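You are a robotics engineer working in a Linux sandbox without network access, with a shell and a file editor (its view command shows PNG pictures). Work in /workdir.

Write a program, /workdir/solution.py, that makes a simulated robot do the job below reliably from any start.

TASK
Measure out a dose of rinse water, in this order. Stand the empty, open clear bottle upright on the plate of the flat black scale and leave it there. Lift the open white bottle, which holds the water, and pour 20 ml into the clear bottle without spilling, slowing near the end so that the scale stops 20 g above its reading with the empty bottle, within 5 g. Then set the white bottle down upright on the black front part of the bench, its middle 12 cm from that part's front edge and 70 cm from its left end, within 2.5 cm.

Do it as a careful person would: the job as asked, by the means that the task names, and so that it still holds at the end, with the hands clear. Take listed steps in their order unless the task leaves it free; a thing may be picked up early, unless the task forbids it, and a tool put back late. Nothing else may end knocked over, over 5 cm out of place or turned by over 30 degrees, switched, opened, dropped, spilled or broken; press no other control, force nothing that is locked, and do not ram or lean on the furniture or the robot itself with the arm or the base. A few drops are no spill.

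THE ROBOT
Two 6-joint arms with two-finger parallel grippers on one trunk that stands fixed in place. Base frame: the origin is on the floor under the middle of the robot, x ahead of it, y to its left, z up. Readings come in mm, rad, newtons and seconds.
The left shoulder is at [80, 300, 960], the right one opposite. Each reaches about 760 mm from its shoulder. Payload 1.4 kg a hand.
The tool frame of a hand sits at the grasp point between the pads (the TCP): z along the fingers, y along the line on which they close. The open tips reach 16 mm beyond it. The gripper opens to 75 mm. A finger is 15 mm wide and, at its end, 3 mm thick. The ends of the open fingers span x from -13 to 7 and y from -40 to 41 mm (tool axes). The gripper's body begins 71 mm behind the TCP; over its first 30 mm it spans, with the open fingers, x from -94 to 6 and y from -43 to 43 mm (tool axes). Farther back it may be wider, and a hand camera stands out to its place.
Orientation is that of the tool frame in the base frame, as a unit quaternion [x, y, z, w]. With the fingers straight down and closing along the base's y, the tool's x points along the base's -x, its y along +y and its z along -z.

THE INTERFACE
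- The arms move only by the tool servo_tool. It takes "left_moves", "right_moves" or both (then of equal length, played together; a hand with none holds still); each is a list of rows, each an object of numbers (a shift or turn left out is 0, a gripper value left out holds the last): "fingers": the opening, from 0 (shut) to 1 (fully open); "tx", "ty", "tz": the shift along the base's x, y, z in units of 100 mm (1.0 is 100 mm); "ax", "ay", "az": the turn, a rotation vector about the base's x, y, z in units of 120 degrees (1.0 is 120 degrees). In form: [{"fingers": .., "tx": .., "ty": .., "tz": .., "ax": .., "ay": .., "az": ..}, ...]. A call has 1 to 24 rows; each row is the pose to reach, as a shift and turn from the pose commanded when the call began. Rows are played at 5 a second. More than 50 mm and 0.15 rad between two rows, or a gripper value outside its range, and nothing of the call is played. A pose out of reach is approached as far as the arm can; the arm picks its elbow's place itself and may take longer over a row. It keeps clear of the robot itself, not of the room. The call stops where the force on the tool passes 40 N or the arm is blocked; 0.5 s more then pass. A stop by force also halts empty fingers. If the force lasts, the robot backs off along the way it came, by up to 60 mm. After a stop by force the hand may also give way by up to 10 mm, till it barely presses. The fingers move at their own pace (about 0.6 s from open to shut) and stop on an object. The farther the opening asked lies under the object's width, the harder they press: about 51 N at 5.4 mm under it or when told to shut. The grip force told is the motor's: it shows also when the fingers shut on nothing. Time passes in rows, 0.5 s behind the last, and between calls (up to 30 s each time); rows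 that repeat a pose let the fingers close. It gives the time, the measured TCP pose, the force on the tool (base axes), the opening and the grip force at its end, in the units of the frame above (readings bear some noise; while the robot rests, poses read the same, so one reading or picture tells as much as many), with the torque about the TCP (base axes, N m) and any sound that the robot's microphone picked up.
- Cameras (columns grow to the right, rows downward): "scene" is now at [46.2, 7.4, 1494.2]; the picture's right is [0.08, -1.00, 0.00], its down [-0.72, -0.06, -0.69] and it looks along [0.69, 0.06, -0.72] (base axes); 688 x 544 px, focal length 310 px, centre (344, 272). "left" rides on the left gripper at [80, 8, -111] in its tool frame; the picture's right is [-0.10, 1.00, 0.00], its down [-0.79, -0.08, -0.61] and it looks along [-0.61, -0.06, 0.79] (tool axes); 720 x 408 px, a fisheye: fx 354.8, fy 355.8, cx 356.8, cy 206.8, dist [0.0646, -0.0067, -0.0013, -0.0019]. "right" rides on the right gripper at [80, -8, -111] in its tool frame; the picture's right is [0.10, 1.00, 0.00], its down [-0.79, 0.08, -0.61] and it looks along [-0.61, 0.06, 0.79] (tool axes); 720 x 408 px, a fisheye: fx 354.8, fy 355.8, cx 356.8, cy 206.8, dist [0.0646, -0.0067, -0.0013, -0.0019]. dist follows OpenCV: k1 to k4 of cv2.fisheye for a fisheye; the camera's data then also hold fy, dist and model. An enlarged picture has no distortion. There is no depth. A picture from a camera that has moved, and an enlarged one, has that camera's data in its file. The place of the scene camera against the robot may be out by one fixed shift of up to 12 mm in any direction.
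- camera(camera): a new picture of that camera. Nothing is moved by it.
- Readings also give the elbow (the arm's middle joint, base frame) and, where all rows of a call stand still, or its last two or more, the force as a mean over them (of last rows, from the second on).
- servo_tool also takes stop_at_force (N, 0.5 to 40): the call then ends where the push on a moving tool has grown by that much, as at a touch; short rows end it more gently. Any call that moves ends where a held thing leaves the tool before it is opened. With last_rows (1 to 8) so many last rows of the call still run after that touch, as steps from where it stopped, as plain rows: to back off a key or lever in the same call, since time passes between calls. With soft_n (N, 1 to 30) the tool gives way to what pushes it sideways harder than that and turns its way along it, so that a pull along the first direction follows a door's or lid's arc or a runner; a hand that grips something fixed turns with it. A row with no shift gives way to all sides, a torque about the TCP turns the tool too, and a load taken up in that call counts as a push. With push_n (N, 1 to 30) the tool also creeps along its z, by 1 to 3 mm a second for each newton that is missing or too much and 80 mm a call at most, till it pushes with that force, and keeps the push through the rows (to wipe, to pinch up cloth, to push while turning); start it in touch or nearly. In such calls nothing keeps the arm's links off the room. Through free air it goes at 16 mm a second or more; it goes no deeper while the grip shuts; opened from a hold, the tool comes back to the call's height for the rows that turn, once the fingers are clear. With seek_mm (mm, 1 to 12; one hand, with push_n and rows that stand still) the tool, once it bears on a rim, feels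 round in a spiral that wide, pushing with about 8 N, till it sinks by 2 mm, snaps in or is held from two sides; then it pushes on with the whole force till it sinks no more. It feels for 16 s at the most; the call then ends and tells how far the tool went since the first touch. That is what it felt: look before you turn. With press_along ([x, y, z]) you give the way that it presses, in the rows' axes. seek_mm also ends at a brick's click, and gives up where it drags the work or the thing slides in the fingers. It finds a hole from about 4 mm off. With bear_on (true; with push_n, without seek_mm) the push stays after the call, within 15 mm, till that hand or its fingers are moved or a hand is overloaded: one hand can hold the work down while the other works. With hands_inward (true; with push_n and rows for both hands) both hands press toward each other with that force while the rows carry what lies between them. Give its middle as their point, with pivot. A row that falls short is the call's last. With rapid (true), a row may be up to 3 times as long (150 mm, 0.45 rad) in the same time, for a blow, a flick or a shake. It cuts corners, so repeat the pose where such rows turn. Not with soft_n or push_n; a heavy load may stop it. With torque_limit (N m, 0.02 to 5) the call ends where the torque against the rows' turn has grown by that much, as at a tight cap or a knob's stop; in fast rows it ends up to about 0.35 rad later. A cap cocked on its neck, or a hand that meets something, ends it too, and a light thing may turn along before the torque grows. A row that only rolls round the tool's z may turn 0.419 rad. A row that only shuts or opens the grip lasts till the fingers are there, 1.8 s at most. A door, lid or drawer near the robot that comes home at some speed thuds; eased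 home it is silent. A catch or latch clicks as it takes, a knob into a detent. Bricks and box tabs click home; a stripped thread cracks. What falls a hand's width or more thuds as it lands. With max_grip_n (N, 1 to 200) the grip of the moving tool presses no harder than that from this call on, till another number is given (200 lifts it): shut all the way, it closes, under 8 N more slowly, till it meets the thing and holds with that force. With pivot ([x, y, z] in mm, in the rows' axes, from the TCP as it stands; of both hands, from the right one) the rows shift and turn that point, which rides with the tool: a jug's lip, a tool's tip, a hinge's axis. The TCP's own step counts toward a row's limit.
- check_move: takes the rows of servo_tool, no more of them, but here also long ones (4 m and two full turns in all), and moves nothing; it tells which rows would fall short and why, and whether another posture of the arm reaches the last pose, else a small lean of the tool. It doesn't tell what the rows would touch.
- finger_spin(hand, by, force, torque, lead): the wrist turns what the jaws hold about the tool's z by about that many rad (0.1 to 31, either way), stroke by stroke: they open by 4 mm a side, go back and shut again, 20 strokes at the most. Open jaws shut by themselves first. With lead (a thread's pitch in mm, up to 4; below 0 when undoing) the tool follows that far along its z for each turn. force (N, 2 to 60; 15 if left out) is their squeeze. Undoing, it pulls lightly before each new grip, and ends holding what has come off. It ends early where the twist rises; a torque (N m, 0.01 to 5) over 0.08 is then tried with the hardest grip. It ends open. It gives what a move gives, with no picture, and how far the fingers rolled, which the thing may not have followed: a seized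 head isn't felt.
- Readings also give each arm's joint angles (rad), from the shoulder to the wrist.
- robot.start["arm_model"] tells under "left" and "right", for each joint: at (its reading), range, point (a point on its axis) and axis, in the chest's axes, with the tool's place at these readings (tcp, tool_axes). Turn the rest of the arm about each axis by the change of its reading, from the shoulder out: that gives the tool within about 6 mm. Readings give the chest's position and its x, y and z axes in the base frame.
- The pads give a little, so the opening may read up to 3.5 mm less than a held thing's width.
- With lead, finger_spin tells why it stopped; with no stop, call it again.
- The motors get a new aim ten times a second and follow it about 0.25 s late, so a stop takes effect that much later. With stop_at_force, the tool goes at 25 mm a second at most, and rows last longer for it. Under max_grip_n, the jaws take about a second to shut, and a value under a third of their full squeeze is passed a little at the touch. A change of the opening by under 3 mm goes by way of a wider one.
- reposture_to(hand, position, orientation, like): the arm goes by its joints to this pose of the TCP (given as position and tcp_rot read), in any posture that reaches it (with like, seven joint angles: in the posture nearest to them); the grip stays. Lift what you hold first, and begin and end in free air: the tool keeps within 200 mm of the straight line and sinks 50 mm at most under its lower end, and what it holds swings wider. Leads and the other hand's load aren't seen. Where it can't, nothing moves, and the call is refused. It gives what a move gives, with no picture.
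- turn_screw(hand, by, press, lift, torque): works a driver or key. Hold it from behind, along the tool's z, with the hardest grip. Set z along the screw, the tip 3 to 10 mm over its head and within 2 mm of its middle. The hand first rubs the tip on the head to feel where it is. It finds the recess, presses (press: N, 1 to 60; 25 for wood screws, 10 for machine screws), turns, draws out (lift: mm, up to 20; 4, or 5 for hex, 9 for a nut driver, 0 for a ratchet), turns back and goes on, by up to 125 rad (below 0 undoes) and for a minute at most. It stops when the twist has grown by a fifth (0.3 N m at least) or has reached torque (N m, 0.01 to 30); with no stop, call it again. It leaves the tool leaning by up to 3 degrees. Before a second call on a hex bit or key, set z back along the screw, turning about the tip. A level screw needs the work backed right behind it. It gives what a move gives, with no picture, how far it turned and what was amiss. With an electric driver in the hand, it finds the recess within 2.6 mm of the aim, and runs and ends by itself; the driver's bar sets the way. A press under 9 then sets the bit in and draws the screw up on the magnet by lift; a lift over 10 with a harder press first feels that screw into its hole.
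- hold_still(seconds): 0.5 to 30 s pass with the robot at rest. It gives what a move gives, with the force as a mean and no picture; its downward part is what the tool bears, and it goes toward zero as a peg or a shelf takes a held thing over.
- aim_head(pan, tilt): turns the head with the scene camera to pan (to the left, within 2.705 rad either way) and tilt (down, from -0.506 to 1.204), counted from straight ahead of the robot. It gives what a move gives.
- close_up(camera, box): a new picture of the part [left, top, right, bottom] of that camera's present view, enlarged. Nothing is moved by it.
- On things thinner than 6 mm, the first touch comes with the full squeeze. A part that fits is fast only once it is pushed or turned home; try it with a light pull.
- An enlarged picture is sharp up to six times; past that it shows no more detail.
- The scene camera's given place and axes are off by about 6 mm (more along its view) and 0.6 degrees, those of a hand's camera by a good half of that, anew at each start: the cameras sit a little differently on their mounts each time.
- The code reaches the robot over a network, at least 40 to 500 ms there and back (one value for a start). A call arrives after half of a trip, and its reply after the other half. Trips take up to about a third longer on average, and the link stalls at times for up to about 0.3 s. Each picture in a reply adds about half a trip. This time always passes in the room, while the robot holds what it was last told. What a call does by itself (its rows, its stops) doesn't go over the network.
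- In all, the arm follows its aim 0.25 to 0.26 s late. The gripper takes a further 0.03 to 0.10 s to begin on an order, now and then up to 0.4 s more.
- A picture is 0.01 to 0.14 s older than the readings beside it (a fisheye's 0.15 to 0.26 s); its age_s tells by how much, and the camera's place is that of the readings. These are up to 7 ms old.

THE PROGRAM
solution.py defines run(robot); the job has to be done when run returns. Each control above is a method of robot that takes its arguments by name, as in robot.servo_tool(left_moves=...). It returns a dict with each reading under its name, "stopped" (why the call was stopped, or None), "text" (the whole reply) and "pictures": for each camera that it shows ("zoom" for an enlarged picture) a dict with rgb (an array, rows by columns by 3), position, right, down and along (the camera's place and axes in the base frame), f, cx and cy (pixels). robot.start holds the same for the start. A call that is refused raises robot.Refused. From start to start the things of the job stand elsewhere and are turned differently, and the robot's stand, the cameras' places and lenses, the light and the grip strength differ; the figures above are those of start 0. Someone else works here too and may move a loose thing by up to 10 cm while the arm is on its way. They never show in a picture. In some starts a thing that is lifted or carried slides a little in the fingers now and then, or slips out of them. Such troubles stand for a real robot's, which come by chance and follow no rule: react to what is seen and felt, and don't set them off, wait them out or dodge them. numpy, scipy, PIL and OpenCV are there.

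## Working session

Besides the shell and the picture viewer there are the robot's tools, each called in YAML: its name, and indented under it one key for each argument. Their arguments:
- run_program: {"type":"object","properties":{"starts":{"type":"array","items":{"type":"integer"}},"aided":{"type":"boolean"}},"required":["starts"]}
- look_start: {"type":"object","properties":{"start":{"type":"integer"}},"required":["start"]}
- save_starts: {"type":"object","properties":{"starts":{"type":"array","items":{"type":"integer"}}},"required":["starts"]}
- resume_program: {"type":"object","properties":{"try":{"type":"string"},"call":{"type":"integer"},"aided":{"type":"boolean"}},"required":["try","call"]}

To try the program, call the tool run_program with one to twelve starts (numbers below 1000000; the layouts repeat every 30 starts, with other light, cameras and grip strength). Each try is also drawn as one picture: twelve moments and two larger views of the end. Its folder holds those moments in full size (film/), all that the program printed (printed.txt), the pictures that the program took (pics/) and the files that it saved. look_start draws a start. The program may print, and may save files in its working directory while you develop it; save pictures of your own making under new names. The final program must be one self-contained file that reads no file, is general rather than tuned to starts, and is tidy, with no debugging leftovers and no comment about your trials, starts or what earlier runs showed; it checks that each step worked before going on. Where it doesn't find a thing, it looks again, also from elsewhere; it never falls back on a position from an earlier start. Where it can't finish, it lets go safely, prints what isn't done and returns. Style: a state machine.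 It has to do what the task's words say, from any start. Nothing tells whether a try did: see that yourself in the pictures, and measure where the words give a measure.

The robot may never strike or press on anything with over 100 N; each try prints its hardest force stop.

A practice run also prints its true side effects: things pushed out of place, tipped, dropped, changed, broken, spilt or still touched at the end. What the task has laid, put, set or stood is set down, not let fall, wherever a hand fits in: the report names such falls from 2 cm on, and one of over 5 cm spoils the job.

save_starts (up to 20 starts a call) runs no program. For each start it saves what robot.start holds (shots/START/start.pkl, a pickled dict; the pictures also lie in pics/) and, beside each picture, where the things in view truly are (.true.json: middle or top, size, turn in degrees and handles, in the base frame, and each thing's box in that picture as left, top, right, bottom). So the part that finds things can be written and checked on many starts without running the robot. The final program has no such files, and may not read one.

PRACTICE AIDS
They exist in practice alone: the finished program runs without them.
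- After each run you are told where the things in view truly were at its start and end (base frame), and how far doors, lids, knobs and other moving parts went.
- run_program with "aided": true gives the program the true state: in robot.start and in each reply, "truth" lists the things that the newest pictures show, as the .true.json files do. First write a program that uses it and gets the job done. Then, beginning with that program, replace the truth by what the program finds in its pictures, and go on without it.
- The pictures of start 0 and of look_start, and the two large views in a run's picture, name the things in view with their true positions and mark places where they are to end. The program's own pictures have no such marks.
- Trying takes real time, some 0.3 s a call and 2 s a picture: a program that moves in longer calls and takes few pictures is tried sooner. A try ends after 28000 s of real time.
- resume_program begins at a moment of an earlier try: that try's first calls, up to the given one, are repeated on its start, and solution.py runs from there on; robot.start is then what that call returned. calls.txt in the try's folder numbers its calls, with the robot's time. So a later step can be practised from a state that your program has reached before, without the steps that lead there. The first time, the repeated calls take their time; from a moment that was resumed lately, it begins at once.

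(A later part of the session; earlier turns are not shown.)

run_program:
  starts: [172,173,174,175,176,177,178,179,180,181,182,187]

```text
start 172: the program ran to its end; ended at 305 s after 206 calls; force stops 0; side effects: none; picture: runs/032_start172/film.png
truly, at the start (base frame, mm): clear spray bottle middle [623.0, 252.0, 850.0], turned -112.0 degrees; parcel scale pan top [659.0, 20.0, 778.0], turned -90.0 degrees; alcohol refill bottle middle [669.0, -149.0, 835.0], turned 140.0 degrees; repair bench top [890.0, -90.0, 760.0], turned -90.0 degrees; red refill cap middle [650.0, -300.0, 768.0], turned -90.0 degrees; parcel scale tare button middle [555.0, -35.0, 779.0], slid to -0.0 (shut 0.0, open 2.0); parcel scale middle [641.0, 20.0, 769.0], turned -90.0 degrees; spray button middle [726.0, 478.0, 776.0], slid to -0.0 (shut 0.0, open 5.0); red socket switch middle [800.0, 253.0, 798.0], turned to -12.0 degrees (shut -12.0, open 12.0); white spray head middle [827.0, 509.0, 776.0], turned -73.0 degrees
truly, at the end (base frame, mm): clear spray bottle middle [640.0, 3.0, 868.0], turned -142.0 degrees; parcel scale pan top [659.0, 20.0, 778.0], turned -90.0 degrees; alcohol refill bottle middle [564.0, -189.0, 835.0], turned 141.0 degrees; repair bench top [890.0, -90.0, 760.0], turned -90.0 degrees
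truly, parts that move: parcel scale tare button slides from 0 (shut) to 2 (open) mm: -0 at the start, -0 to -0 on the way, -0 at the end; spray button slides from 0 (shut) to 5 (open) mm: -0 at the start, -0 to -0 on the way, -0 at the end; red socket switch turns from -12 (shut) to 12 (open) degrees: -12 at the start, -12 to -12 on the way, -12 at the end
Poured 18 g; the white bottle stands 4 mm from its goal.

start 173: the program ran to its end; ended at 343 s after 202 calls; force stops 0; side effects: none; picture: runs/032_start173/film.png
truly, at the start (base frame, mm): clear spray bottle middle [634.0, 191.0, 850.0], turned 76.0 degrees; parcel scale pan top [629.0, 20.0, 778.0], turned -90.0 degrees; alcohol refill bottle middle [665.0, -166.0, 835.0], turned 129.0 degrees; repair bench top [840.0, -90.0, 760.0], turned -90.0 degrees; red refill cap middle [600.0, -300.0, 768.0], turned -90.0 degrees; parcel scale tare button middle [525.0, -35.0, 779.0], slid to -0.0 (shut 0.0, open 2.0); spray button middle [676.0, 478.0, 776.0], slid to -0.0 (shut 0.0, open 5.0); red socket switch middle [750.0, 253.0, 798.0], turned to -12.0 degrees (shut -12.0, open 12.0); parcel scale middle [611.0, 20.0, 769.0], turned -90.0 degrees; white spray head middle [777.0, 509.0, 776.0], turned -73.0 degrees; white phone frame middle [777.0, -369.0, 764.0], turned -63.0 degrees
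truly, at the end (base frame, mm): clear spray bottle middle [600.0, 1.0, 868.0], turned 50.0 degrees; parcel scale pan top [629.0, 20.0, 778.0], turned -90.0 degrees; alcohol refill bottle middle [512.0, -188.0, 835.0], turned 127.0 degrees; repair bench top [840.0, -90.0, 760.0], turned -90.0 degrees
truly, parts that move: parcel scale tare button slides from 0 (shut) to 2 (open) mm: -0 at the start, -0 to -0 on the way, -0 at the end; spray button slides from 0 (shut) to 5 (open) mm: -0 at the start, -0 to -0 on the way, -0 at the end; red socket switch turns from -12 (shut) to 12 (open) degrees: -12 at the start, -12 to -12 on the way, -12 at the end
Poured 18 g; the white bottle stands 2 mm from its goal.

start 174: the program ran to its end; ended at 233 s after 182 calls; force stops 0; side effects: none; picture: runs/032_start174/film.png
truly, at the start (base frame, mm): clear spray bottle middle [572.0, 213.0, 850.0], turned -123.0 degrees; parcel scale pan top [586.0, 70.0, 778.0], turned -90.0 degrees; alcohol refill bottle middle [601.0, -95.0, 835.0], turned -19.0 degrees; repair bench top [790.0, -40.0, 760.0], turned -90.0 degrees; red refill cap middle [550.0, -250.0, 768.0], turned -90.0 degrees; parcel scale middle [568.0, 70.0, 769.0], turned -90.0 degrees; red socket switch middle [700.0, 303.0, 798.0], turned to -12.0 degrees (shut -12.0, open 12.0); parcel scale tare button middle [482.0, 15.0, 779.0], slid to -0.0 (shut 0.0, open 2.0); spray button middle [626.0, 528.0, 776.0], slid to -0.0 (shut 0.0, open 5.0); white phone frame middle [727.0, -319.0, 764.0], turned -63.0 degrees; white spray head middle [727.0, 559.0, 776.0], turned -73.0 degrees; main circuit board middle [741.0, -468.0, 761.0], turned -91.0 degrees; steel screw tray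 middle [743.0, 120.0, 766.0], turned -86.0 degrees; large phone battery middle [782.0, -129.0, 783.0], turned -93.0 degrees; white tablet middle [789.0, -124.0, 773.0], turned -95.0 degrees; toothbrush middle [780.0, -500.0, 768.0], turned 86.0 degrees
truly, at the end (base frame, mm): clear spray bottle middle [566.0, 49.0, 868.0], turned -148.0 degrees; parcel scale pan top [586.0, 70.0, 778.0], turned -90.0 degrees; alcohol refill bottle middle [466.0, -140.0, 835.0], turned -18.0 degrees; repair bench top [790.0, -40.0, 760.0], turned -90.0 degrees
truly, parts that move: red socket switch turns from -12 (shut) to 12 (open) degrees: -12 at the start, -12 to -12 on the way, -12 at the end; parcel scale tare button slides from 0 (shut) to 2 (open) mm: -0 at the start, -0 to -0 on the way, -0 at the end; spray button slides from 0 (shut) to 5 (open) mm: -0 at the start, -0 to -0 on the way, -0 at the end
Poured 18 g; the white bottle stands 6 mm from its goal.

start 175: the program ran to its end; ended at 255 s after 187 calls; force stops 0; side effects: none; picture: runs/032_start175/film.png
truly, at the start (base frame, mm): clear spray bottle middle [643.0, 280.0, 850.0], turned -105.0 degrees; parcel scale pan top [669.0, 70.0, 778.0], turned -90.0 degrees; alcohol refill bottle middle [666.0, -103.0, 835.0], turned 45.0 degrees; repair bench top [890.0, -40.0, 760.0], turned -90.0 degrees; red refill cap middle [650.0, -250.0, 768.0], turned -90.0 degrees; parcel scale tare button middle [565.0, 15.0, 779.0], slid to -0.0 (shut 0.0, open 2.0); parcel scale middle [651.0, 70.0, 769.0], turned -90.0 degrees; red socket switch middle [800.0, 303.0, 798.0], turned to -12.0 degrees (shut -12.0, open 12.0); spray button middle [726.0, 528.0, 776.0], slid to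 -0.0 (shut 0.0, open 5.0); white spray head middle [827.0, 559.0, 776.0], turned -73.0 degrees
truly, at the end (base frame, mm): clear spray bottle middle [642.0, 55.0, 868.0], turned -138.0 degrees; parcel scale pan top [669.0, 70.0, 778.0], turned -90.0 degrees; alcohol refill bottle middle [562.0, -133.0, 835.0], turned 46.0 degrees; repair bench top [890.0, -40.0, 760.0], turned -90.0 degrees
truly, parts that move: parcel scale tare button slides from 0 (shut) to 2 (open) mm: -0 at the start, -0 to -0 on the way, -0 at the end; red socket switch turns from -12 (shut) to 12 (open) degrees: -12 at the start, -12 to -12 on the way, -12 at the end; spray button slides from 0 (shut) to 5 (open) mm: -0 at the start, -0 to -0 on the way, -0 at the end
Poured 18 g; the white bottle stands 4 mm from its goal.

start 176: the program ran to its end; ended at 232 s after 173 calls; force stops 0; side effects: none; picture: runs/032_start176/film.png
truly, at the start (base frame, mm): clear spray bottle middle [535.0, 247.0, 850.0], turned 50.0 degrees; parcel scale pan top [568.0, 46.0, 778.0], turned -90.0 degrees; alcohol refill bottle middle [578.0, -164.0, 835.0], turned 154.0 degrees; repair bench top [840.0, -90.0, 760.0], turned -90.0 degrees; red refill cap middle [600.0, -300.0, 768.0], turned -90.0 degrees; parcel scale middle [550.0, 46.0, 769.0], turned -90.0 degrees; parcel scale tare button middle [464.0, -9.0, 779.0], slid to -0.0 (shut 0.0, open 2.0); spray button middle [676.0, 478.0, 776.0], slid to -0.0 (shut 0.0, open 5.0); red socket switch middle [750.0, 253.0, 798.0], turned to -12.0 degrees (shut -12.0, open 12.0); white spray head middle [777.0, 509.0, 776.0], turned -73.0 degrees; steel screw tray middle [725.0, 96.0, 766.0], turned -86.0 degrees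; white phone frame middle [777.0, -369.0, 764.0], turned -63.0 degrees
truly, at the end (base frame, mm): clear spray bottle middle [567.0, 34.0, 868.0], turned 19.0 degrees; parcel scale pan top [568.0, 46.0, 778.0], turned -90.0 degrees; alcohol refill bottle middle [512.0, -190.0, 835.0], turned 152.0 degrees; repair bench top [840.0, -90.0, 760.0], turned -90.0 degrees
truly, parts that move: parcel scale tare button slides from 0 (shut) to 2 (open) mm: -0 at the start, -0 to -0 on the way, -0 at the end; spray button slides from 0 (shut) to 5 (open) mm: -0 at the start, -0 to -0 on the way, -0 at the end; red socket switch turns from -12 (shut) to 12 (open) degrees: -12 at the start, -12 to -12 on the way, -12 at the end
Poured 18 g; the white bottle stands 3 mm from its goal.

start 177: the program ran to its end; ended at 262 s after 195 calls; force stops 0; side effects: none; picture: runs/032_start177/film.png
truly, at the start (base frame, mm): clear spray bottle middle [568.0, 173.0, 850.0], turned 162.0 degrees; parcel scale pan top [618.0, -1.0, 778.0], turned -90.0 degrees; alcohol refill bottle middle [624.0, -168.0, 835.0], turned -29.0 degrees; repair bench top [890.0, -140.0, 760.0], turned -90.0 degrees; red refill cap middle [650.0, -350.0, 768.0], turned -90.0 degrees; parcel scale tare button middle [514.0, -56.0, 779.0], slid to -0.0 (shut 0.0, open 2.0); parcel scale middle [600.0, -1.0, 769.0], turned -90.0 degrees; white spray head middle [827.0, 459.0, 776.0], turned -73.0 degrees; red socket switch middle [800.0, 203.0, 798.0], turned to -12.0 degrees (shut -12.0, open 12.0)
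truly, at the end (base frame, mm): clear spray bottle middle [602.0, -22.0, 868.0], turned 147.0 degrees; parcel scale pan top [618.0, -1.0, 778.0], turned -90.0 degrees; alcohol refill bottle middle [565.0, -239.0, 835.0], turned -36.0 degrees; repair bench top [890.0, -140.0, 760.0], turned -90.0 degrees
truly, parts that move: parcel scale tare button slides from 0 (shut) to 2 (open) mm: -0 at the start, -0 to -0 on the way, -0 at the end; red socket switch turns from -12 (shut) to 12 (open) degrees: -12 at the start, -12 to -12 on the way, -12 at the end; spray button slides from 0 (shut) to 5 (open) mm: -0 at the start, -0 to -0 on the way, -0 at the end
Poured 18 g; the white bottle stands 4 mm from its goal.

start 178: the program ran to its end; ended at 335 s after 203 calls; force stops 0; side effects: none; picture: runs/032_start178/film.png
truly, at the start (base frame, mm): clear spray bottle middle [557.0, 248.0, 850.0], turned 79.0 degrees; parcel scale pan top [603.0, 20.0, 778.0], turned -90.0 degrees; alcohol refill bottle middle [609.0, -177.0, 835.0], turned -99.0 degrees; repair bench top [840.0, -90.0, 760.0], turned -90.0 degrees; red refill cap middle [600.0, -300.0, 768.0], turned -90.0 degrees; parcel scale tare button middle [499.0, -35.0, 779.0], slid to -0.0 (shut 0.0, open 2.0); spray button middle [676.0, 478.0, 776.0], slid to -0.0 (shut 0.0, open 5.0); parcel scale middle [585.0, 20.0, 769.0], turned -90.0 degrees; red socket switch middle [750.0, 253.0, 798.0], turned to -12.0 degrees (shut -12.0, open 12.0); white spray head middle [777.0, 509.0, 776.0], turned -73.0 degrees; white phone frame middle [777.0, -369.0, 764.0], turned -63.0 degrees; steel screw tray middle [760.0, 70.0, 766.0], turned -86.0 degrees
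truly, at the end (base frame, mm): clear spray bottle middle [577.0, -2.0, 868.0], turned 50.0 degrees; parcel scale pan top [603.0, 20.0, 778.0], turned -90.0 degrees; alcohol refill bottle middle [510.0, -187.0, 835.0], turned -98.0 degrees; repair bench top [840.0, -90.0, 760.0], turned -90.0 degrees
truly, parts that move: parcel scale tare button slides from 0 (shut) to 2 (open) mm: -0 at the start, -0 to -0 on the way, -0 at the end; spray button slides from 0 (shut) to 5 (open) mm: -0 at the start, -0 to -0 on the way, -0 at the end; red socket switch turns from -12 (shut) to 12 (open) degrees: -12 at the start, -12 to -12 on the way, -12 at the end
Poured 18 g; the white bottle stands 0 mm from its goal.

start 179: the program ran to its end; ended at 263 s after 193 calls; force stops 0; side effects: none; picture: runs/032_start179/film.png
truly, at the start (base frame, mm): clear spray bottle middle [635.0, 222.0, 850.0], turned -112.0 degrees; parcel scale pan top [646.0, 70.0, 778.0], turned -90.0 degrees; alcohol refill bottle middle [677.0, -141.0, 835.0], turned -113.0 degrees; repair bench top [890.0, -40.0, 760.0], turned -90.0 degrees; red refill cap middle [650.0, -250.0, 768.0], turned -90.0 degrees; parcel scale tare button middle [542.0, 15.0, 779.0], slid to -0.0 (shut 0.0, open 2.0); parcel scale middle [628.0, 70.0, 769.0], turned -90.0 degrees; red socket switch middle [800.0, 303.0, 798.0], turned to -12.0 degrees (shut -12.0, open 12.0); spray button middle [726.0, 528.0, 776.0], slid to -0.0 (shut 0.0, open 5.0)
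truly, at the end (base frame, mm): clear spray bottle middle [616.0, 48.0, 868.0], turned -139.0 degrees; parcel scale pan top [646.0, 70.0, 778.0], turned -90.0 degrees; alcohol refill bottle middle [559.0, -138.0, 835.0], turned -110.0 degrees; repair bench top [890.0, -40.0, 760.0], turned -90.0 degrees
truly, parts that move: parcel scale tare button slides from 0 (shut) to 2 (open) mm: -0 at the start, -0 to -0 on the way, -0 at the end; red socket switch turns from -12 (shut) to 12 (open) degrees: -12 at the start, -12 to -12 on the way, -12 at the end; spray button slides from 0 (shut) to 5 (open) mm: -0 at the start, -0 to -0 on the way, -0 at the end
Poured 19 g; the white bottle stands 2 mm from its goal.

start 180: the program ran to its end; ended at 214 s after 177 calls; force stops 0; side effects: none; picture: runs/032_start180/film.png
truly, at the start (base frame, mm): clear spray bottle middle [614.0, 260.0, 850.0], turned 114.0 degrees; parcel scale pan top [618.0, 93.0, 778.0], turned -90.0 degrees; alcohol refill bottle middle [645.0, -118.0, 835.0], turned 24.0 degrees; repair bench top [890.0, -40.0, 760.0], turned -90.0 degrees; red refill cap middle [650.0, -250.0, 768.0], turned -90.0 degrees; parcel scale tare button middle [514.0, 38.0, 779.0], slid to -0.0 (shut 0.0, open 2.0); parcel scale middle [600.0, 93.0, 769.0], turned -90.0 degrees; red socket switch middle [800.0, 303.0, 798.0], turned to -12.0 degrees (shut -12.0, open 12.0); spray button middle [726.0, 528.0, 776.0], slid to -0.0 (shut 0.0, open 5.0); steel screw tray middle [775.0, 143.0, 766.0], turned -86.0 degrees
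truly, at the end (base frame, mm): clear spray bottle middle [591.0, 71.0, 868.0], turned 89.0 degrees; parcel scale pan top [618.0, 93.0, 778.0], turned -90.0 degrees; alcohol refill bottle middle [562.0, -137.0, 835.0], turned 20.0 degrees; repair bench top [890.0, -40.0, 760.0], turned -90.0 degrees
truly, parts that move: parcel scale tare button slides from 0 (shut) to 2 (open) mm: -0 at the start, -0 to -0 on the way, -0 at the end; red socket switch turns from -12 (shut) to 12 (open) degrees: -12 at the start, -12 to -12 on the way, -12 at the end; spray button slides from 0 (shut) to 5 (open) mm: -0 at the start, -0 to -0 on the way, -0 at the end
Poured 18 g; the white bottle stands 2 mm from its goal.

start 181: the program ran to its end; ended at 218 s after 184 calls; force stops 0; side effects: none; picture: runs/032_start181/film.png
truly, at the start (base frame, mm): clear spray bottle middle [469.0, 206.0, 850.0], turned -22.0 degrees; parcel scale pan top [518.0, 44.0, 778.0], turned -90.0 degrees; alcohol refill bottle middle [522.0, -165.0, 835.0], turned 146.0 degrees; repair bench top [790.0, -90.0, 760.0], turned -90.0 degrees; red refill cap middle [550.0, -300.0, 768.0], turned -90.0 degrees; parcel scale middle [500.0, 44.0, 769.0], turned -90.0 degrees; spray button middle [626.0, 478.0, 776.0], slid to -0.0 (shut 0.0, open 5.0); parcel scale tare button middle [414.0, -11.0, 779.0], slid to -0.0 (shut 0.0, open 2.0); red socket switch middle [700.0, 253.0, 798.0], turned to -12.0 degrees (shut -12.0, open 12.0); white spray head middle [727.0, 509.0, 776.0], turned -73.0 degrees; white phone frame middle [727.0, -369.0, 764.0], turned -63.0 degrees; steel screw tray middle [675.0, 94.0, 766.0], turned -86.0 degrees; large phone battery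 middle [782.0, -179.0, 783.0], turned -93.0 degrees; white tablet middle [789.0, -174.0, 773.0], turned -95.0 degrees; main circuit board middle [741.0, -518.0, 761.0], turned -91.0 degrees; opened smartphone middle [793.0, -181.0, 782.0], turned -93.0 degrees
truly, at the end (base frame, mm): clear spray bottle middle [520.0, 42.0, 868.0], turned -42.0 degrees; parcel scale pan top [518.0, 44.0, 778.0], turned -90.0 degrees; alcohol refill bottle middle [466.0, -188.0, 835.0], turned 145.0 degrees; repair bench top [790.0, -90.0, 760.0], turned -90.0 degrees
truly, parts that move: spray button slides from 0 (shut) to 5 (open) mm: -0 at the start, -0 to -0 on the way, -0 at the end; parcel scale tare button slides from 0 (shut) to 2 (open) mm: -0 at the start, -0 to -0 on the way, -0 at the end; red socket switch turns from -12 (shut) to 12 (open) degrees: -12 at the start, -12 to -12 on the way, -12 at the end
Poured 18 g; the white bottle stands 5 mm from its goal.

start 182: the program ran to its end; ended at 500 s after 314 calls; force stops 0; side effects: none; picture: runs/032_start182/film.png
truly, at the start (base frame, mm): clear spray bottle middle [585.0, 317.0, 850.0], turned -171.0 degrees; parcel scale pan top [621.0, 70.0, 778.0], turned -90.0 degrees; alcohol refill bottle middle [636.0, -98.0, 835.0], turned -89.0 degrees; repair bench top [840.0, -40.0, 760.0], turned -90.0 degrees; red refill cap middle [600.0, -250.0, 768.0], turned -90.0 degrees; parcel scale tare button middle [517.0, 15.0, 779.0], slid to -0.0 (shut 0.0, open 2.0); parcel scale middle [603.0, 70.0, 769.0], turned -90.0 degrees; red socket switch middle [750.0, 303.0, 798.0], turned to -12.0 degrees (shut -12.0, open 12.0); white phone frame middle [777.0, -319.0, 764.0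], turned -63.0 degrees; white spray head middle [777.0, 559.0, 776.0], turned -73.0 degrees; steel screw tray middle [778.0, 120.0, 766.0], turned -86.0 degrees
truly, at the end (base frame, mm): clear spray bottle middle [603.0, 42.0, 868.0], turned 145.0 degrees; parcel scale pan top [621.0, 70.0, 778.0], turned -90.0 degrees; alcohol refill bottle middle [512.0, -138.0, 835.0], turned -84.0 degrees; repair bench top [840.0, -40.0, 760.0], turned -90.0 degrees
truly, parts that move: parcel scale tare button slides from 0 (shut) to 2 (open) mm: -0 at the start, -0 to -0 on the way, -0 at the end; red socket switch turns from -12 (shut) to 12 (open) degrees: -12 at the start, -12 to -12 on the way, -12 at the end; spray button slides from 0 (shut) to 5 (open) mm: -0 at the start, -0 to -0 on the way, -0 at the end
FETCH_WHITE: the right arm was stopped: stopped in row 6 (right hand): the held thing left the tool; the commanded pose is now the measured one
FETCH_WHITE: the right arm was stopped: stopped in row 6 (right hand): the held thing left the tool; the commanded pose is now the measured one
FETCH_WHITE: the right arm was stopped: stopped in row 6 (right hand): the held thing left the tool; the commanded pose is now the measured one
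Poured 18 g; the white bottle stands 3 mm from its goal.

start 187: the program ran to its end; ended at 307 s after 199 calls; force stops 0; side effects: none; picture: runs/032_start187/film.png
truly, at the start (base frame, mm): clear spray bottle middle [614.0, 273.0, 850.0], turned 132.0 degrees; parcel scale pan top [625.0, 70.0, 778.0], turned -90.0 degrees; alcohol refill bottle middle [635.0, -135.0, 835.0], turned -179.0 degrees; repair bench top [840.0, -40.0, 760.0], turned -90.0 degrees; red refill cap middle [600.0, -250.0, 768.0], turned -90.0 degrees; parcel scale tare button middle [521.0, 15.0, 779.0], slid to -0.0 (shut 0.0, open 2.0); parcel scale middle [607.0, 70.0, 769.0], turned -90.0 degrees; red socket switch middle [750.0, 303.0, 798.0], turned to -12.0 degrees (shut -12.0, open 12.0); spray button middle [676.0, 528.0, 776.0], slid to -0.0 (shut 0.0, open 5.0); white phone frame middle [777.0, -319.0, 764.0], turned -63.0 degrees; white spray head middle [777.0, 559.0, 776.0], turned -73.0 degrees; steel screw tray middle [782.0, 120.0, 766.0], turned -86.0 degrees
truly, at the end (base frame, mm): clear spray bottle middle [598.0, 49.0, 868.0], turned 100.0 degrees; parcel scale pan top [625.0, 70.0, 778.0], turned -90.0 degrees; alcohol refill bottle middle [513.0, -133.0, 835.0], turned -178.0 degrees; repair bench top [840.0, -40.0, 760.0], turned -90.0 degrees
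truly, parts that move: parcel scale tare button slides from 0 (shut) to 2 (open) mm: -0 at the start, -0 to -0 on the way, -0 at the end; red socket switch turns from -12 (shut) to 12 (open) degrees: -12 at the start, -12 to -12 on the way, -12 at the end; spray button slides from 0 (shut) to 5 (open) mm: -0 at the start, -0 to -0 on the way, -0 at the end
Poured 18 g; the white bottle stands 4 mm from its goal.
```

```bash
cd /workdir && cmp solution.py dev/solution_031.py && python dev/q54.py $(cd runs; ls -d 032_*) && cp v/a.png v/p032.png && python dev/q40.py $(cd runs; ls -d 032_*) && cp v/a.png v/d032.png; cut -c1-120 runs/032_start182/calls.txt | sed -n 40,110p | paste - - - 
```

```text
032_start172 38 56
032_start173 38 56
032_start174 38 56
032_start175 38 56
032_start176 38 56
032_start177 38 56
032_start178 38 56
032_start179 38 57
032_start180 38 56
032_start181 38 56
032_start182 38 56
032_start187 38 56
40 67.1 s servo_tool	41 69.1 s servo_tool	42 70.9 s servo_tool
43 71.2 s camera	44 73.1 s hold_still	45 73.4 s close_up
46 74.8 s hold_still	47 75.1 s close_up	48 76.6 s hold_still
49 76.8 s close_up	50 82.4 s servo_tool	51 82.7 s camera
52 83.5 s close_up	53 84.7 s camera	54 86.9 s servo_tool
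55 87.2 s camera	56 89.4 s servo_tool	57 89.7 s camera
58 91.9 s servo_tool	59 92.1 s camera	60 94.3 s servo_tool
61 96.3 s servo_tool	62 97.9 s servo_tool	63 100.5 s servo_tool
64 102.7 s servo_tool	65 105.0 s servo_tool	66 106.0 s servo_tool
67 111.2 s servo_tool	68 113.4 s servo_tool	69 115.2 s servo_tool
70 120.6 s servo_tool	71 121.9 s aim_head	72 122.2 s camera
73 123.2 s close_up	74 123.6 s close_up	75 124.1 s close_up
76 125.0 s close_up	77 131.3 s servo_tool	78 131.5 s camera
79 133.5 s hold_still	80 133.8 s close_up	81 135.2 s hold_still
82 135.5 s close_up	83 137.0 s hold_still	84 137.3 s close_up
85 142.9 s servo_tool	86 143.1 s camera	87 143.8 s close_up
88 144.8 s camera	89 147.1 s servo_tool	90 147.4 s camera
91 149.6 s servo_tool	92 149.8 s camera	93 152.0 s servo_tool
94 152.3 s camera	95 154.3 s servo_tool	96 156.3 s servo_tool
97 157.9 s servo_tool	98 160.1 s servo_tool	99 162.3 s servo_tool
100 164.5 s servo_tool	101 165.7 s servo_tool	102 170.9 s servo_tool
103 173.1 s servo_tool	104 175.1 s servo_tool	105 180.5 s servo_tool
106 181.8 s aim_head	107 182.1 s camera	108 183.1 s close_up
109 183.5 s close_up	110 184.0 s close_up	
```

View /workdir/v/p032.png

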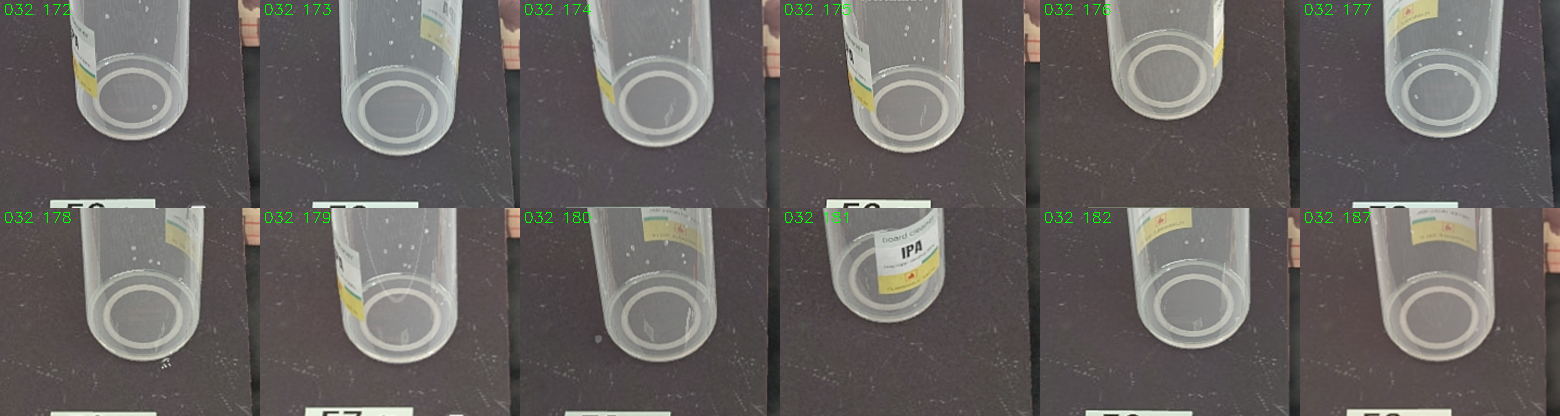

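View /workdir/v/d032.png

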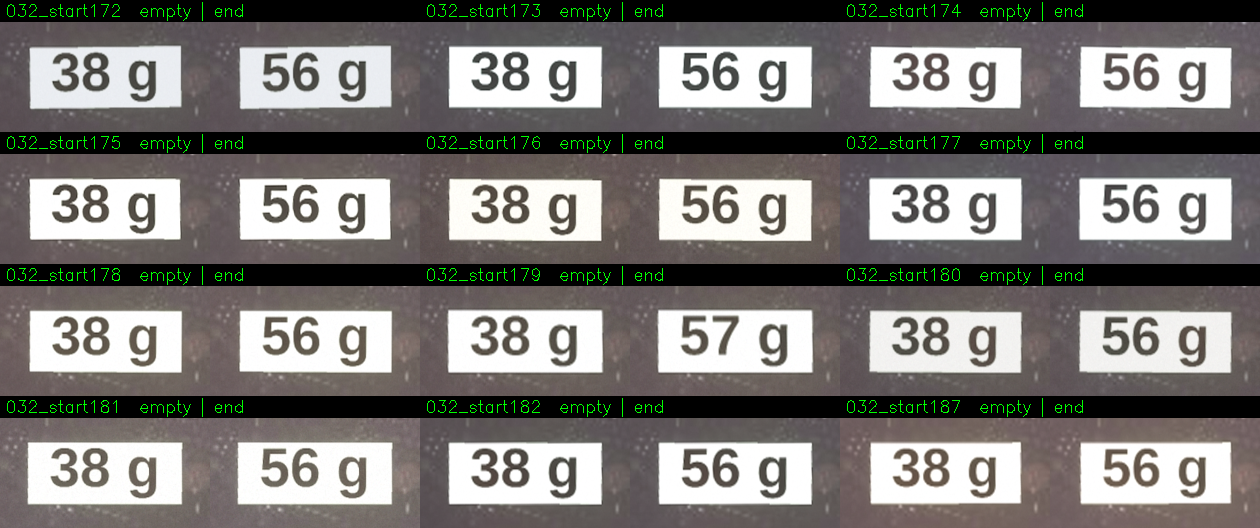

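View /workdir/runs/032_start182/film.png

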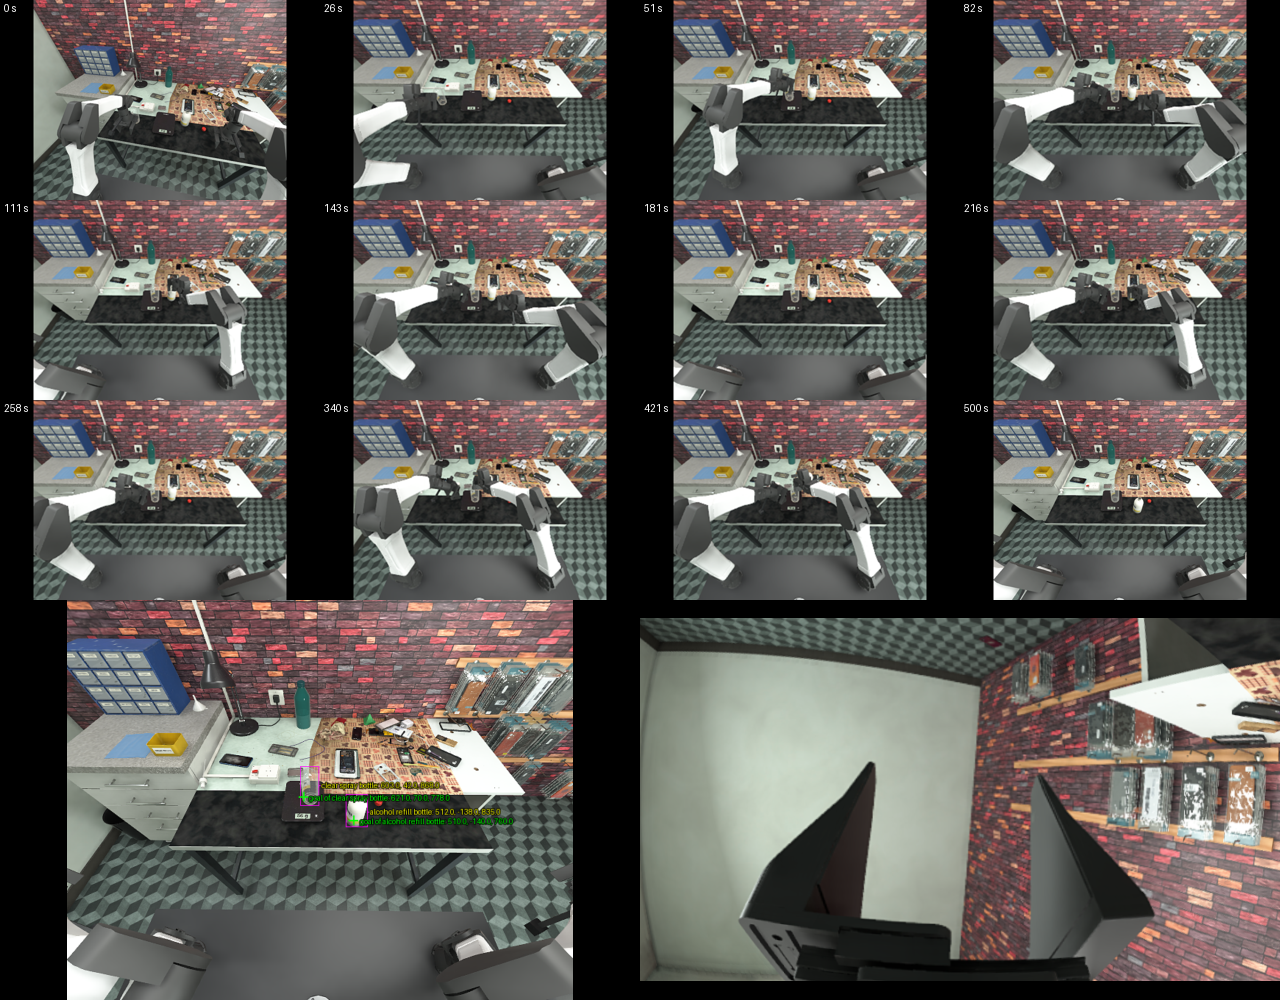

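```bash
cd /workdir && grep -H -i -E "left the tool|not in the fingers|turned too far" runs/0{22,23,27,29,31,32}_*/printed.txt | cut -c1-150; cat src/c_robot.py
```

```text
runs/022_start118/printed.txt:BRING: the right arm was stopped: stopped in row 4 (right hand): the held thing left the tool; the commanded pose is now
runs/022_start123/printed.txt:FETCH_WHITE: the right arm was stopped: stopped in row 4 (right hand): the held thing left the tool; the commanded pose 
runs/023_start127/printed.txt:FETCH_WHITE: the right arm was stopped: stopped in row 4 (right hand): the held thing left the tool; the commanded pose 
runs/023_start131/printed.txt:PLACE_CLEAR: the left arm was stopped: stopped in row 9 (left hand): the held thing left the tool; the commanded pose is
runs/027_start141/printed.txt:BRING: the right arm was stopped: stopped in row 7 (right hand): the held thing left the tool; the commanded pose is now
runs/029_start158/printed.txt:FETCH_WHITE: the right arm was stopped: stopped in row 6 (right hand): the held thing left the tool; the commanded pose 
runs/031_start164/printed.txt:FETCH_WHITE: the right arm was stopped: stopped in row 6 (right hand): the held thing left the tool; the commanded pose 
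runs/031_start169/printed.txt:BRING: the white bottle is not in the fingers
runs/032_start182/printed.txt:FETCH_WHITE: the right arm was stopped: stopped in row 6 (right hand): the held thing left the tool; the commanded pose 
runs/032_start182/printed.txt:FETCH_WHITE: the right arm was stopped: stopped in row 6 (right hand): the held thing left the tool; the commanded pose 
runs/032_start182/printed.txt:FETCH_WHITE: the right arm was stopped: stopped in row 6 (right hand): the held thing left the tool; the commanded pose 


# ---------------------------------------------------------------- the robot

def eased(seconds):
    """The share of a move that is done after each of its rows, for a gentle start and end."""
    rows = int(5 * seconds) + 1
    t = np.arange(1, rows + 1) / rows
    return t - 0.6 * np.sin(2 * np.pi * t) / (2 * np.pi)


class Link:
    """The robot's controls, with the newest readings and the cameras' present views."""

    def __init__(self, robot):
        self.robot = robot
        self.readings = dict(robot.start)
        self.lenses = {name: Picture(data) for name, data in robot.start["pictures"].items()}
        self.arms = {side: Arm(self, side) for side in ("left", "right")}
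        self.mounts = {}
        for side, arm in self.arms.items():
            place, axes = arm.pose()
            lens = self.lenses[side]
            self.mounts[side] = (axes.T @ (lens.origin - place), lens.axes @ axes)

    def call(self, control, **arguments):
        try:
            reply = getattr(self.robot, control)(**arguments)
        except self.robot.Refused as refusal:
            raise Setback(f"{control} was refused: {refusal}") from refusal
        self.readings.update(reply)
        return reply

    def wait(self, seconds):
        self.call("hold_still", seconds=seconds)

    def look(self, camera):
        self.lenses[camera] = self.picture(camera, self.call("camera", camera=camera)["pictures"][camera])
        return self.lenses[camera]

    def picture(self, camera, data):
        picture = Picture(data)
        if camera in self.arms:
            self.arms[camera].true_up(picture)
        return picture

    def close_up(self, camera, points, margin):
        """An enlarged picture that takes in the points and a margin of so many mm round them."""
        lens = self.lenses[camera]
        if camera in self.arms:
            place, axes = self.arms[camera].pose()
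            offset, mounted = self.mounts[camera]
            lens.origin, lens.axes = place + axes @ offset, mounted @ axes.T
        points = np.atleast_2d(points)
        pixels = lens.project(points)
        pad = margin * lens.focal[0] / np.linalg.norm(points - lens.origin, axis=1).min()
        full = np.array([lens.width, lens.height])
        size = np.minimum(np.ptp(pixels, axis=0) + 2 * pad, full)
        low = np.clip((pixels.min(axis=0) + pixels.max(axis=0) - size) / 2, 0, full - size)
        box = [int(v) for v in (*low, *(low + size))]
        return self.picture(camera, self.call("close_up", camera=camera, box=box)["pictures"]["zoom"])


class Arm:
    """One arm. Its soft joints are sent ahead of their goal by their sag and their friction."""

    STIFFNESS = np.array([80.0, 70.0, 75.0, 10.0, 10.0, 10.0]) * 1000  # N mm per rad
    FRICTION = np.array([0.0035, 0.004, 0.0055, 0.0075, 0.0045, 0.0045])  # rad, with no torque on the joint
    FRICTION_PER_REACH = np.array([0.0, 0.016, 0.004, 0.0, 0.0, 0.0]) / 1000  # rad per mm
    FRICTION_PER_SAG = np.array([0.0, 0.08, 0.03, 0.0, 0.05, 0.05])
    READY = np.array([0.0, 0.3, 1.9, 0.0, 1.57, 0.0])  # the posture that all poses are reached from
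    MAX_ROWS = 24

    def __init__(self, link, side):
        self.link, self.side = link, side
        model = link.readings["arm_model"][side]
        chest = np.array(link.readings["chest position"])
        self.used = [i for i, axis in enumerate(model["axis"]) if np.any(axis)]
        self.points = np.array(model["point"])[self.used] + chest
        self.joint_axes = unit(np.array(model["axis"])[self.used])
        self.zero = np.array(model["at"])[self.used]
        self.limits = np.array(model["range"])[self.used]
        self.tcp = np.array(model["tcp"]) + chest
        self.tool = Rotation.from_matrix(np.array(model["tool_axes"]).T).as_matrix()
        self.skew = np.eye(3)  # how the hand is truly turned against its readings, in its own axes
        self.slip = np.zeros(3)  # how its camera truly lies against the given place, in the same axes
        self.base = self.points[0]
        self.aim = self.joints()
        self.bias = np.zeros(6)
        self.weight, self.weight_at = 0.0, np.zeros(3)

    def reading(self, name):
        return self.link.readings[f"{self.side}_{name}"]

    def forward(self, q):
        """The tool's place and axes at joint angles q, and its Jacobian."""
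        axes, shift, points, spins = np.eye(3), np.zeros(3), [], []
        turns = Rotation.from_rotvec(self.joint_axes * (q - self.zero)[:, None]).as_matrix()
        for point, axis, rotation in zip(self.points, self.joint_axes, turns):
            points.append(axes @ point + shift)
            spins.append(axes @ axis)
            shift = shift + axes @ (point - rotation @ point)
            axes = axes @ rotation
        place = axes @ self.tcp + shift
        jacobian = np.vstack([np.cross(spins, place - np.array(points)).T, np.array(spins).T])
        return place, axes @ self.tool @ self.skew, jacobian

    def inverse(self, place, axes, q):
        """The joint angles near q that come nearest to a pose, and by how many mm they miss it."""
        scale = np.array([1, 1, 1, 200, 200, 200.0])
        low, high = self.limits[:, 0] + 0.04, self.limits[:, 1] - 0.04
        low[2] = 0.42
        for _ in range(40):
            at, turned, jacobian = self.forward(q)
            miss = np.concatenate([place - at, turn_between(turned, axes)]) * scale
            if np.linalg.norm(miss) < 0.02:
                break
            jacobian = jacobian * scale[:, None]
            step = np.linalg.solve(jacobian.T @ jacobian + 25 * np.eye(6), jacobian.T @ miss)
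            q = np.clip(q + step / max(1.0, np.abs(step).max() / 0.3), low, high)
        return q, np.linalg.norm(miss)

    def reaches(self, place, axes):
        return self.inverse(place, axes, self.READY)[1] < 1.0

    def joints(self):
        """The joint angles, sharpened by the finer reading of the tool's place."""
        q = np.array(self.reading("joint angles"))[self.used]
        place, _, jacobian = self.forward(q)
        return q + np.linalg.pinv(jacobian[:3], rcond=0.1) @ (self.reading("position") - place)

    def pose(self):
        return self.forward(self.joints())[:2]

    def correct(self, rotation):
        """Take note that the hand is truly turned so much from where it was believed to be."""
        axes = self.pose()[1]
        self.skew = Rotation.from_matrix(self.skew @ axes.T @ rotation @ axes).as_matrix()

    def true_up(self, picture):
        """Put a picture of this hand's camera where that camera truly is."""
        place, axes = self.pose()
        rotation = axes @ self.skew @ axes.T
        picture.origin = place + rotation @ (picture.origin - place) + axes @ self.slip
        picture.axes = picture.axes @ rotation.T

    def give(self, q, weight):
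        """How far the joints sag under a held weight, and half the width of their friction band."""
        place, axes, jacobian = self.forward(q)
        force = weight * UP
        sag = jacobian.T @ np.concatenate([force, np.cross(axes @ self.weight_at, force)]) / self.STIFFNESS
        reach = np.linalg.norm((place - self.base)[:2])
        return sag, self.FRICTION + self.FRICTION_PER_REACH * reach + self.FRICTION_PER_SAG * np.abs(sag)

    def follow(self, poses, weight=None):
        """Take the tool through poses, one a row, while the held weight changes to the given one."""
        weights = np.linspace(self.weight, self.weight if weight is None else weight, len(poses) + 1)[1:]
        first = before = q = self.joints()
        sag, band = self.give(q, self.weight)
        play = np.clip(self.aim - q - sag - self.bias, -band, band)
        aims = []
        for (place, axes), held in zip(poses, weights):
            goal, miss = self.inverse(place, axes, q)
            if miss > 15:
                raise Setback(f"the {self.side} arm cannot reach {np.round(place)}")
            sag, band = self.give(goal, held)
            play = np.clip(play + 4 * (goal - q), -band, band)
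            aims.append(goal + sag + self.bias + play)
            before, q = (q, goal) if np.abs(goal - q).max() > 1e-4 else (before, goal)
        self.send(aims)
        self.weight = weights[-1]
        self.learn(first, np.sign(q - before))

    def send(self, aims, fingers=None, **options):
        """Send joint aims as rows of servo_tool, split up where a row would be too long."""
        steps, last = [], self.aim
        for aim in aims:
            (a, a_axes, _), (b, b_axes, _) = self.forward(last), self.forward(aim)
            parts = int(max(np.linalg.norm(b - a) / 46, np.linalg.norm(turn_between(a_axes, b_axes)) / 0.14)) + 1
            steps += list(np.linspace(last, aim, parts + 1)[1:])
            last = aim
        for start in range(0, len(steps), self.MAX_ROWS):
            origin, origin_axes, _ = self.forward(self.aim)
            batch, rows = steps[start:start + self.MAX_ROWS], []
            for aim in batch:
                place, axes, _ = self.forward(aim)
                values = [*(place - origin) / 100, *turn_between(origin_axes, axes) / np.radians(120)]
                row = dict(zip(("tx", "ty", "tz", "ax", "ay", "az"), map(float, values)))
                rows.append(row if fingers is None else {**row, "fingers": fingers})
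            reply = self.link.call("servo_tool", **{f"{self.side}_moves": rows}, **options)
            self.aim = batch[-1]
            if reply["stopped"]:
                self.aim, self.bias = self.joints(), np.zeros(6)
                raise Setback(f"the {self.side} arm was stopped: {reply['stopped']}")

    def learn(self, first, way):
        """Shift the friction band so that it fits where the joints have come to rest."""
        q = self.joints()
        sag, band = self.give(q, self.weight)
        lead = self.aim - q - sag
        ran = (q - first) * way > 0.008
        self.bias = np.where(ran, self.bias / 2 + (lead - way * band) / 4, self.bias)
        self.bias = np.clip(self.bias, lead - band, lead + band)

    def relax(self):
        """Aim the three large joints at where they stand, or they would slowly creep on against their friction."""
        q = self.joints()
        self.send([np.append((q + self.give(q, self.weight)[0])[:3], self.aim[3:])] * 2)

    def move(self, place, axes, speed=120.0):
        """Go straight to a pose at so many mm a second."""
        start, start_axes = self.pose()
        rotation = turn_between(start_axes, axes)
        shares = eased(max(np.linalg.norm(place - start) / speed, np.linalg.norm(rotation) / 0.5))
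        self.follow([(start + s * (place - start), turn(s * rotation) @ start_axes) for s in shares])

    def settle(self, place, axes, within, speed=120.0):
        """Go straight to a pose and correct until the readings are within so many mm of it."""
        for _ in range(4):
            self.move(place, axes, speed)
            if np.linalg.norm(self.pose()[0] - place) <= within:
                break

    def travel(self, place, axes):
        """Go to a pose through free air, turning all joints evenly."""
        start = self.joints()
        way = self.inverse(place, axes, self.READY)[0] - start
        self.follow([self.forward(start + s * way)[:2] for s in eased(np.abs(way).max() / 0.5)])

    def touch_down(self, place, axes):
        """Lower the held thing round the place where it should land, until the tool stays behind its aim."""
        lags, bias = [], self.bias
        for height in range(26, -31, -4):
            self.follow([(place + height * UP, axes)] * 2)
            self.bias = bias
            lags.append(self.pose()[0][2] - place[2] - height)
            if lags[-1] - min(lags[-3:]) > 5.5:
                return self.follow([(self.pose()[0], axes)] * 2, weight=0.0)
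        raise Setback(f"the {self.side} hand found nothing to set its load on")

    def park(self):
        """Draw the hand straight back and up, and swing it aside, where it hides nothing from the head."""
        azimuth = 70 if self.side == "left" else -70
        parked = (self.base + 290 * heading(azimuth)) * [1, 1, 0] + 1000 * UP
        place, axes = self.pose()
        if np.linalg.norm(place - parked) < 30:
            return
        facing = bearing(axes[:, 1]) - 90
        back = np.clip(np.linalg.norm((place - self.base)[:2]) - 330, 0, 90)
        if back > 5:
            self.move(place - back * heading(facing) + back / 2 * UP, axes, speed=80)
        self.move(self.pose()[0] * [1, 1, 0] + 1000 * UP, hand_axes(facing, 35), speed=150)
        self.travel(parked, hand_axes(azimuth, 35))

    def grip(self, fingers, **options):
        """Work the fingers while the arm stands still."""
        self.send([self.aim] * 5, fingers=fingers, **options)
```

```bash
cd /workdir && ls runs/032_start182/pics | head -80 | paste - - - - - -; ls runs/032_start182/film; cat src/a_base.py | head -80
```

```text
000_left.json	000_left.png	000_right.json	000_right.png	000_scene.json	000_scene.png
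010_scene.json	010_scene.png	011_zoom.json	011_zoom.png	012_zoom.json	012_zoom.png
013_zoom.json	013_zoom.png	014_zoom.json	014_zoom.png	017_left.json	017_left.png
018_zoom.json	018_zoom.png	019_left.json	019_left.png	021_left.json	021_left.png
024_left.json	024_left.png	026_left.json	026_left.png	033_zoom.json	033_zoom.png
037_zoom.json	037_zoom.png	053_left.json	053_left.png	055_zoom.json	055_zoom.png
058_zoom.json	058_zoom.png	060_zoom.json	060_zoom.png	063_right.json	063_right.png
064_zoom.json	064_zoom.png	065_right.json	065_right.png	067_right.json	067_right.png
070_right.json	070_right.png	072_right.json	072_right.png	089_scene.json	089_scene.png
090_zoom.json	090_zoom.png	091_zoom.json	091_zoom.png	092_zoom.json	092_zoom.png
093_zoom.json	093_zoom.png	096_left.json	096_left.png	098_zoom.json	098_zoom.png
100_zoom.json	100_zoom.png	102_zoom.json	102_zoom.png	105_right.json	105_right.png
106_zoom.json	106_zoom.png	107_right.json	107_right.png	109_right.json	109_right.png
111_right.json	111_right.png				
00_0s.png
01_26s.png
02_51s.png
03_82s.png
04_111s.png
05_143s.png
06_181s.png
07_216s.png
08_258s.png
09_340s.png
10_421s.png
11_500s.png
"""Measure out a dose of rinse water on a scale.

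The left hand stands the clear bottle on the scale and then watches its mouth. The right hand
pours from the white bottle while the head's camera reads the display, and sets that bottle down
at its goal. Things are found by fitting their outlines to the edges in the pictures.
"""

from enum import Enum, auto

import cv2
import numpy as np
from scipy.spatial.transform import Rotation

UP = np.array([0.0, 0.0, 1.0])

# Sizes of the things of the job, in mm.
BENCH_Z = 760.0
PLATE_Z = 778.0
BENCH_LENGTH = 1200.0
BLACK_DEPTHS = (274.0, 260.0)  # of the front part: at its left end, and at its right end up to the mat
DISPLAY_SIZE = (24.4, 60.5)
PLATE_BEHIND_DISPLAY = 105.0

# What the task asks for.
DOSE, DOSE_TOLERANCE = 20.0, 5.0
GOAL_FROM_FRONT = 120.0
GOAL_FROM_LEFT = 700.0


class Setback(Exception):
    """A step did not work, but it may after tidying up and looking again."""


class Failure(Exception):
    """A step did not work, and trying again would do harm."""


# ---------------------------------------------------------------- geometry

def unit(v):
    return v / np.linalg.norm(v, axis=-1, keepdims=True)


def turn(vector):
    """The rotation matrix of a rotation vector."""
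    return Rotation.from_rotvec(vector).as_matrix()


def turn_between(start, end):
    """The rotation vector that takes one orientation to another."""
    return Rotation.from_matrix(end @ start.T).as_rotvec()


def heading(degrees):
    a = np.radians(degrees)
    return np.array([np.cos(a), np.sin(a), 0.0])


def bearing(vector):
    return float(np.degrees(np.arctan2(vector[1], vector[0])))


def hand_axes(azimuth, pitch):
    """Tool axes for fingers that point along an azimuth, pitched down, and close level."""
    p = np.radians(pitch)
    z = heading(azimuth) * np.cos(p) - UP * np.sin(p)
    y = heading(azimuth + 90)
    return np.column_stack([np.cross(y, z), y, z])


class Picture:
    """A picture with its camera."""

    def __init__(self, data):
        self.rgb = np.asarray(data["rgb"])
        self.height, self.width = self.rgb.shape[:2]
        self.origin = np.array(data["position"], float)
        rows = np.array([data["right"], data["down"], data["along"]], float)
        self.axes = Rotation.from_matrix(rows).as_matrix()
        self.focal = np.array([data["f"], data.get("fy", data["f"])], float)
```

```bash
cd /workdir && cat runs/023_start131/printed.txt; ls dev/*.py | grep solution; cat runs/0{22,23,27,29,31,32}_*/printed.txt | grep -v "^Poured" | cut -c1-70 | sort | uniq -c | sort -rn; sed -n 20,50p runs/023_start131/calls.txt | paste - - -
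```

```text
PLACE_CLEAR: the left arm was stopped: stopped in row 9 (left hand): the held thing left the tool; the commanded pose is now the measured one
SURVEY: the clear bottle is not to be seen
SURVEY: the clear bottle is not to be seen
SURVEY: the clear bottle is not to be seen
SURVEY: the clear bottle is not to be seen
SURVEY: the clear bottle is not to be seen
SURVEY: the clear bottle is not to be seen
SURVEY: the clear bottle is not to be seen
SURVEY: the clear bottle is not to be seen
SURVEY: the clear bottle is not to be seen
SURVEY: the clear bottle is not to be seen
SURVEY: the clear bottle is not to be seen
SURVEY: the clear bottle is not to be seen
SURVEY: the clear bottle is not to be seen
SURVEY: the clear bottle is not to be seen
SURVEY: the clear bottle is not to be seen
SURVEY: the clear bottle is not to be seen
SURVEY: the clear bottle is not to be seen
SURVEY: the clear bottle is not to be seen
SURVEY: the clear bottle is not to be seen
SURVEY: the clear bottle is not to be seen
Not done: stand the clear bottle on the scale, pour the dose, set the white bottle down at its goal
dev/solution_022.py
dev/solution_027.py
dev/solution_029.py
dev/solution_031.py
     20 SURVEY: the clear bottle is not to be seen
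     11 the pour was cut short
      5 FETCH_WHITE: the right arm was stopped: stopped in row 6 (right hand):
      2 FETCH_WHITE: the right arm was stopped: stopped in row 4 (right hand):
      1 PLACE_CLEAR: the left arm was stopped: stopped in row 9 (left hand): t
      1 Not done: stand the clear bottle on the scale, pour the dose, set the 
      1 BRING: the white bottle is not in the fingers
      1 BRING: the right arm was stopped: stopped in row 7 (right hand): the h
      1 BRING: the right arm was stopped: stopped in row 4 (right hand): the h
20 35.0 s camera	21 37.6 s servo_tool	22 38.0 s camera
23 40.3 s servo_tool	24 43.0 s servo_tool	25 44.7 s servo_tool
26 47.0 s servo_tool	27 47.4 s close_up	28 50.2 s servo_tool
29 52.2 s servo_tool	30 54.5 s servo_tool	31 55.5 s servo_tool
32 61.0 s servo_tool	33 62.4 s aim_head	34 62.7 s camera
35 63.8 s close_up	36 64.4 s close_up	37 64.9 s close_up
38 65.4 s close_up	39 71.9 s servo_tool	40 72.2 s camera
41 74.2 s servo_tool	42 76.7 s servo_tool	43 82.0 s servo_tool
44 83.4 s aim_head	45 83.8 s camera	46 85.0 s close_up
47 85.5 s close_up	48 86.1 s close_up	49 92.4 s servo_tool
50 92.8 s camera		
```

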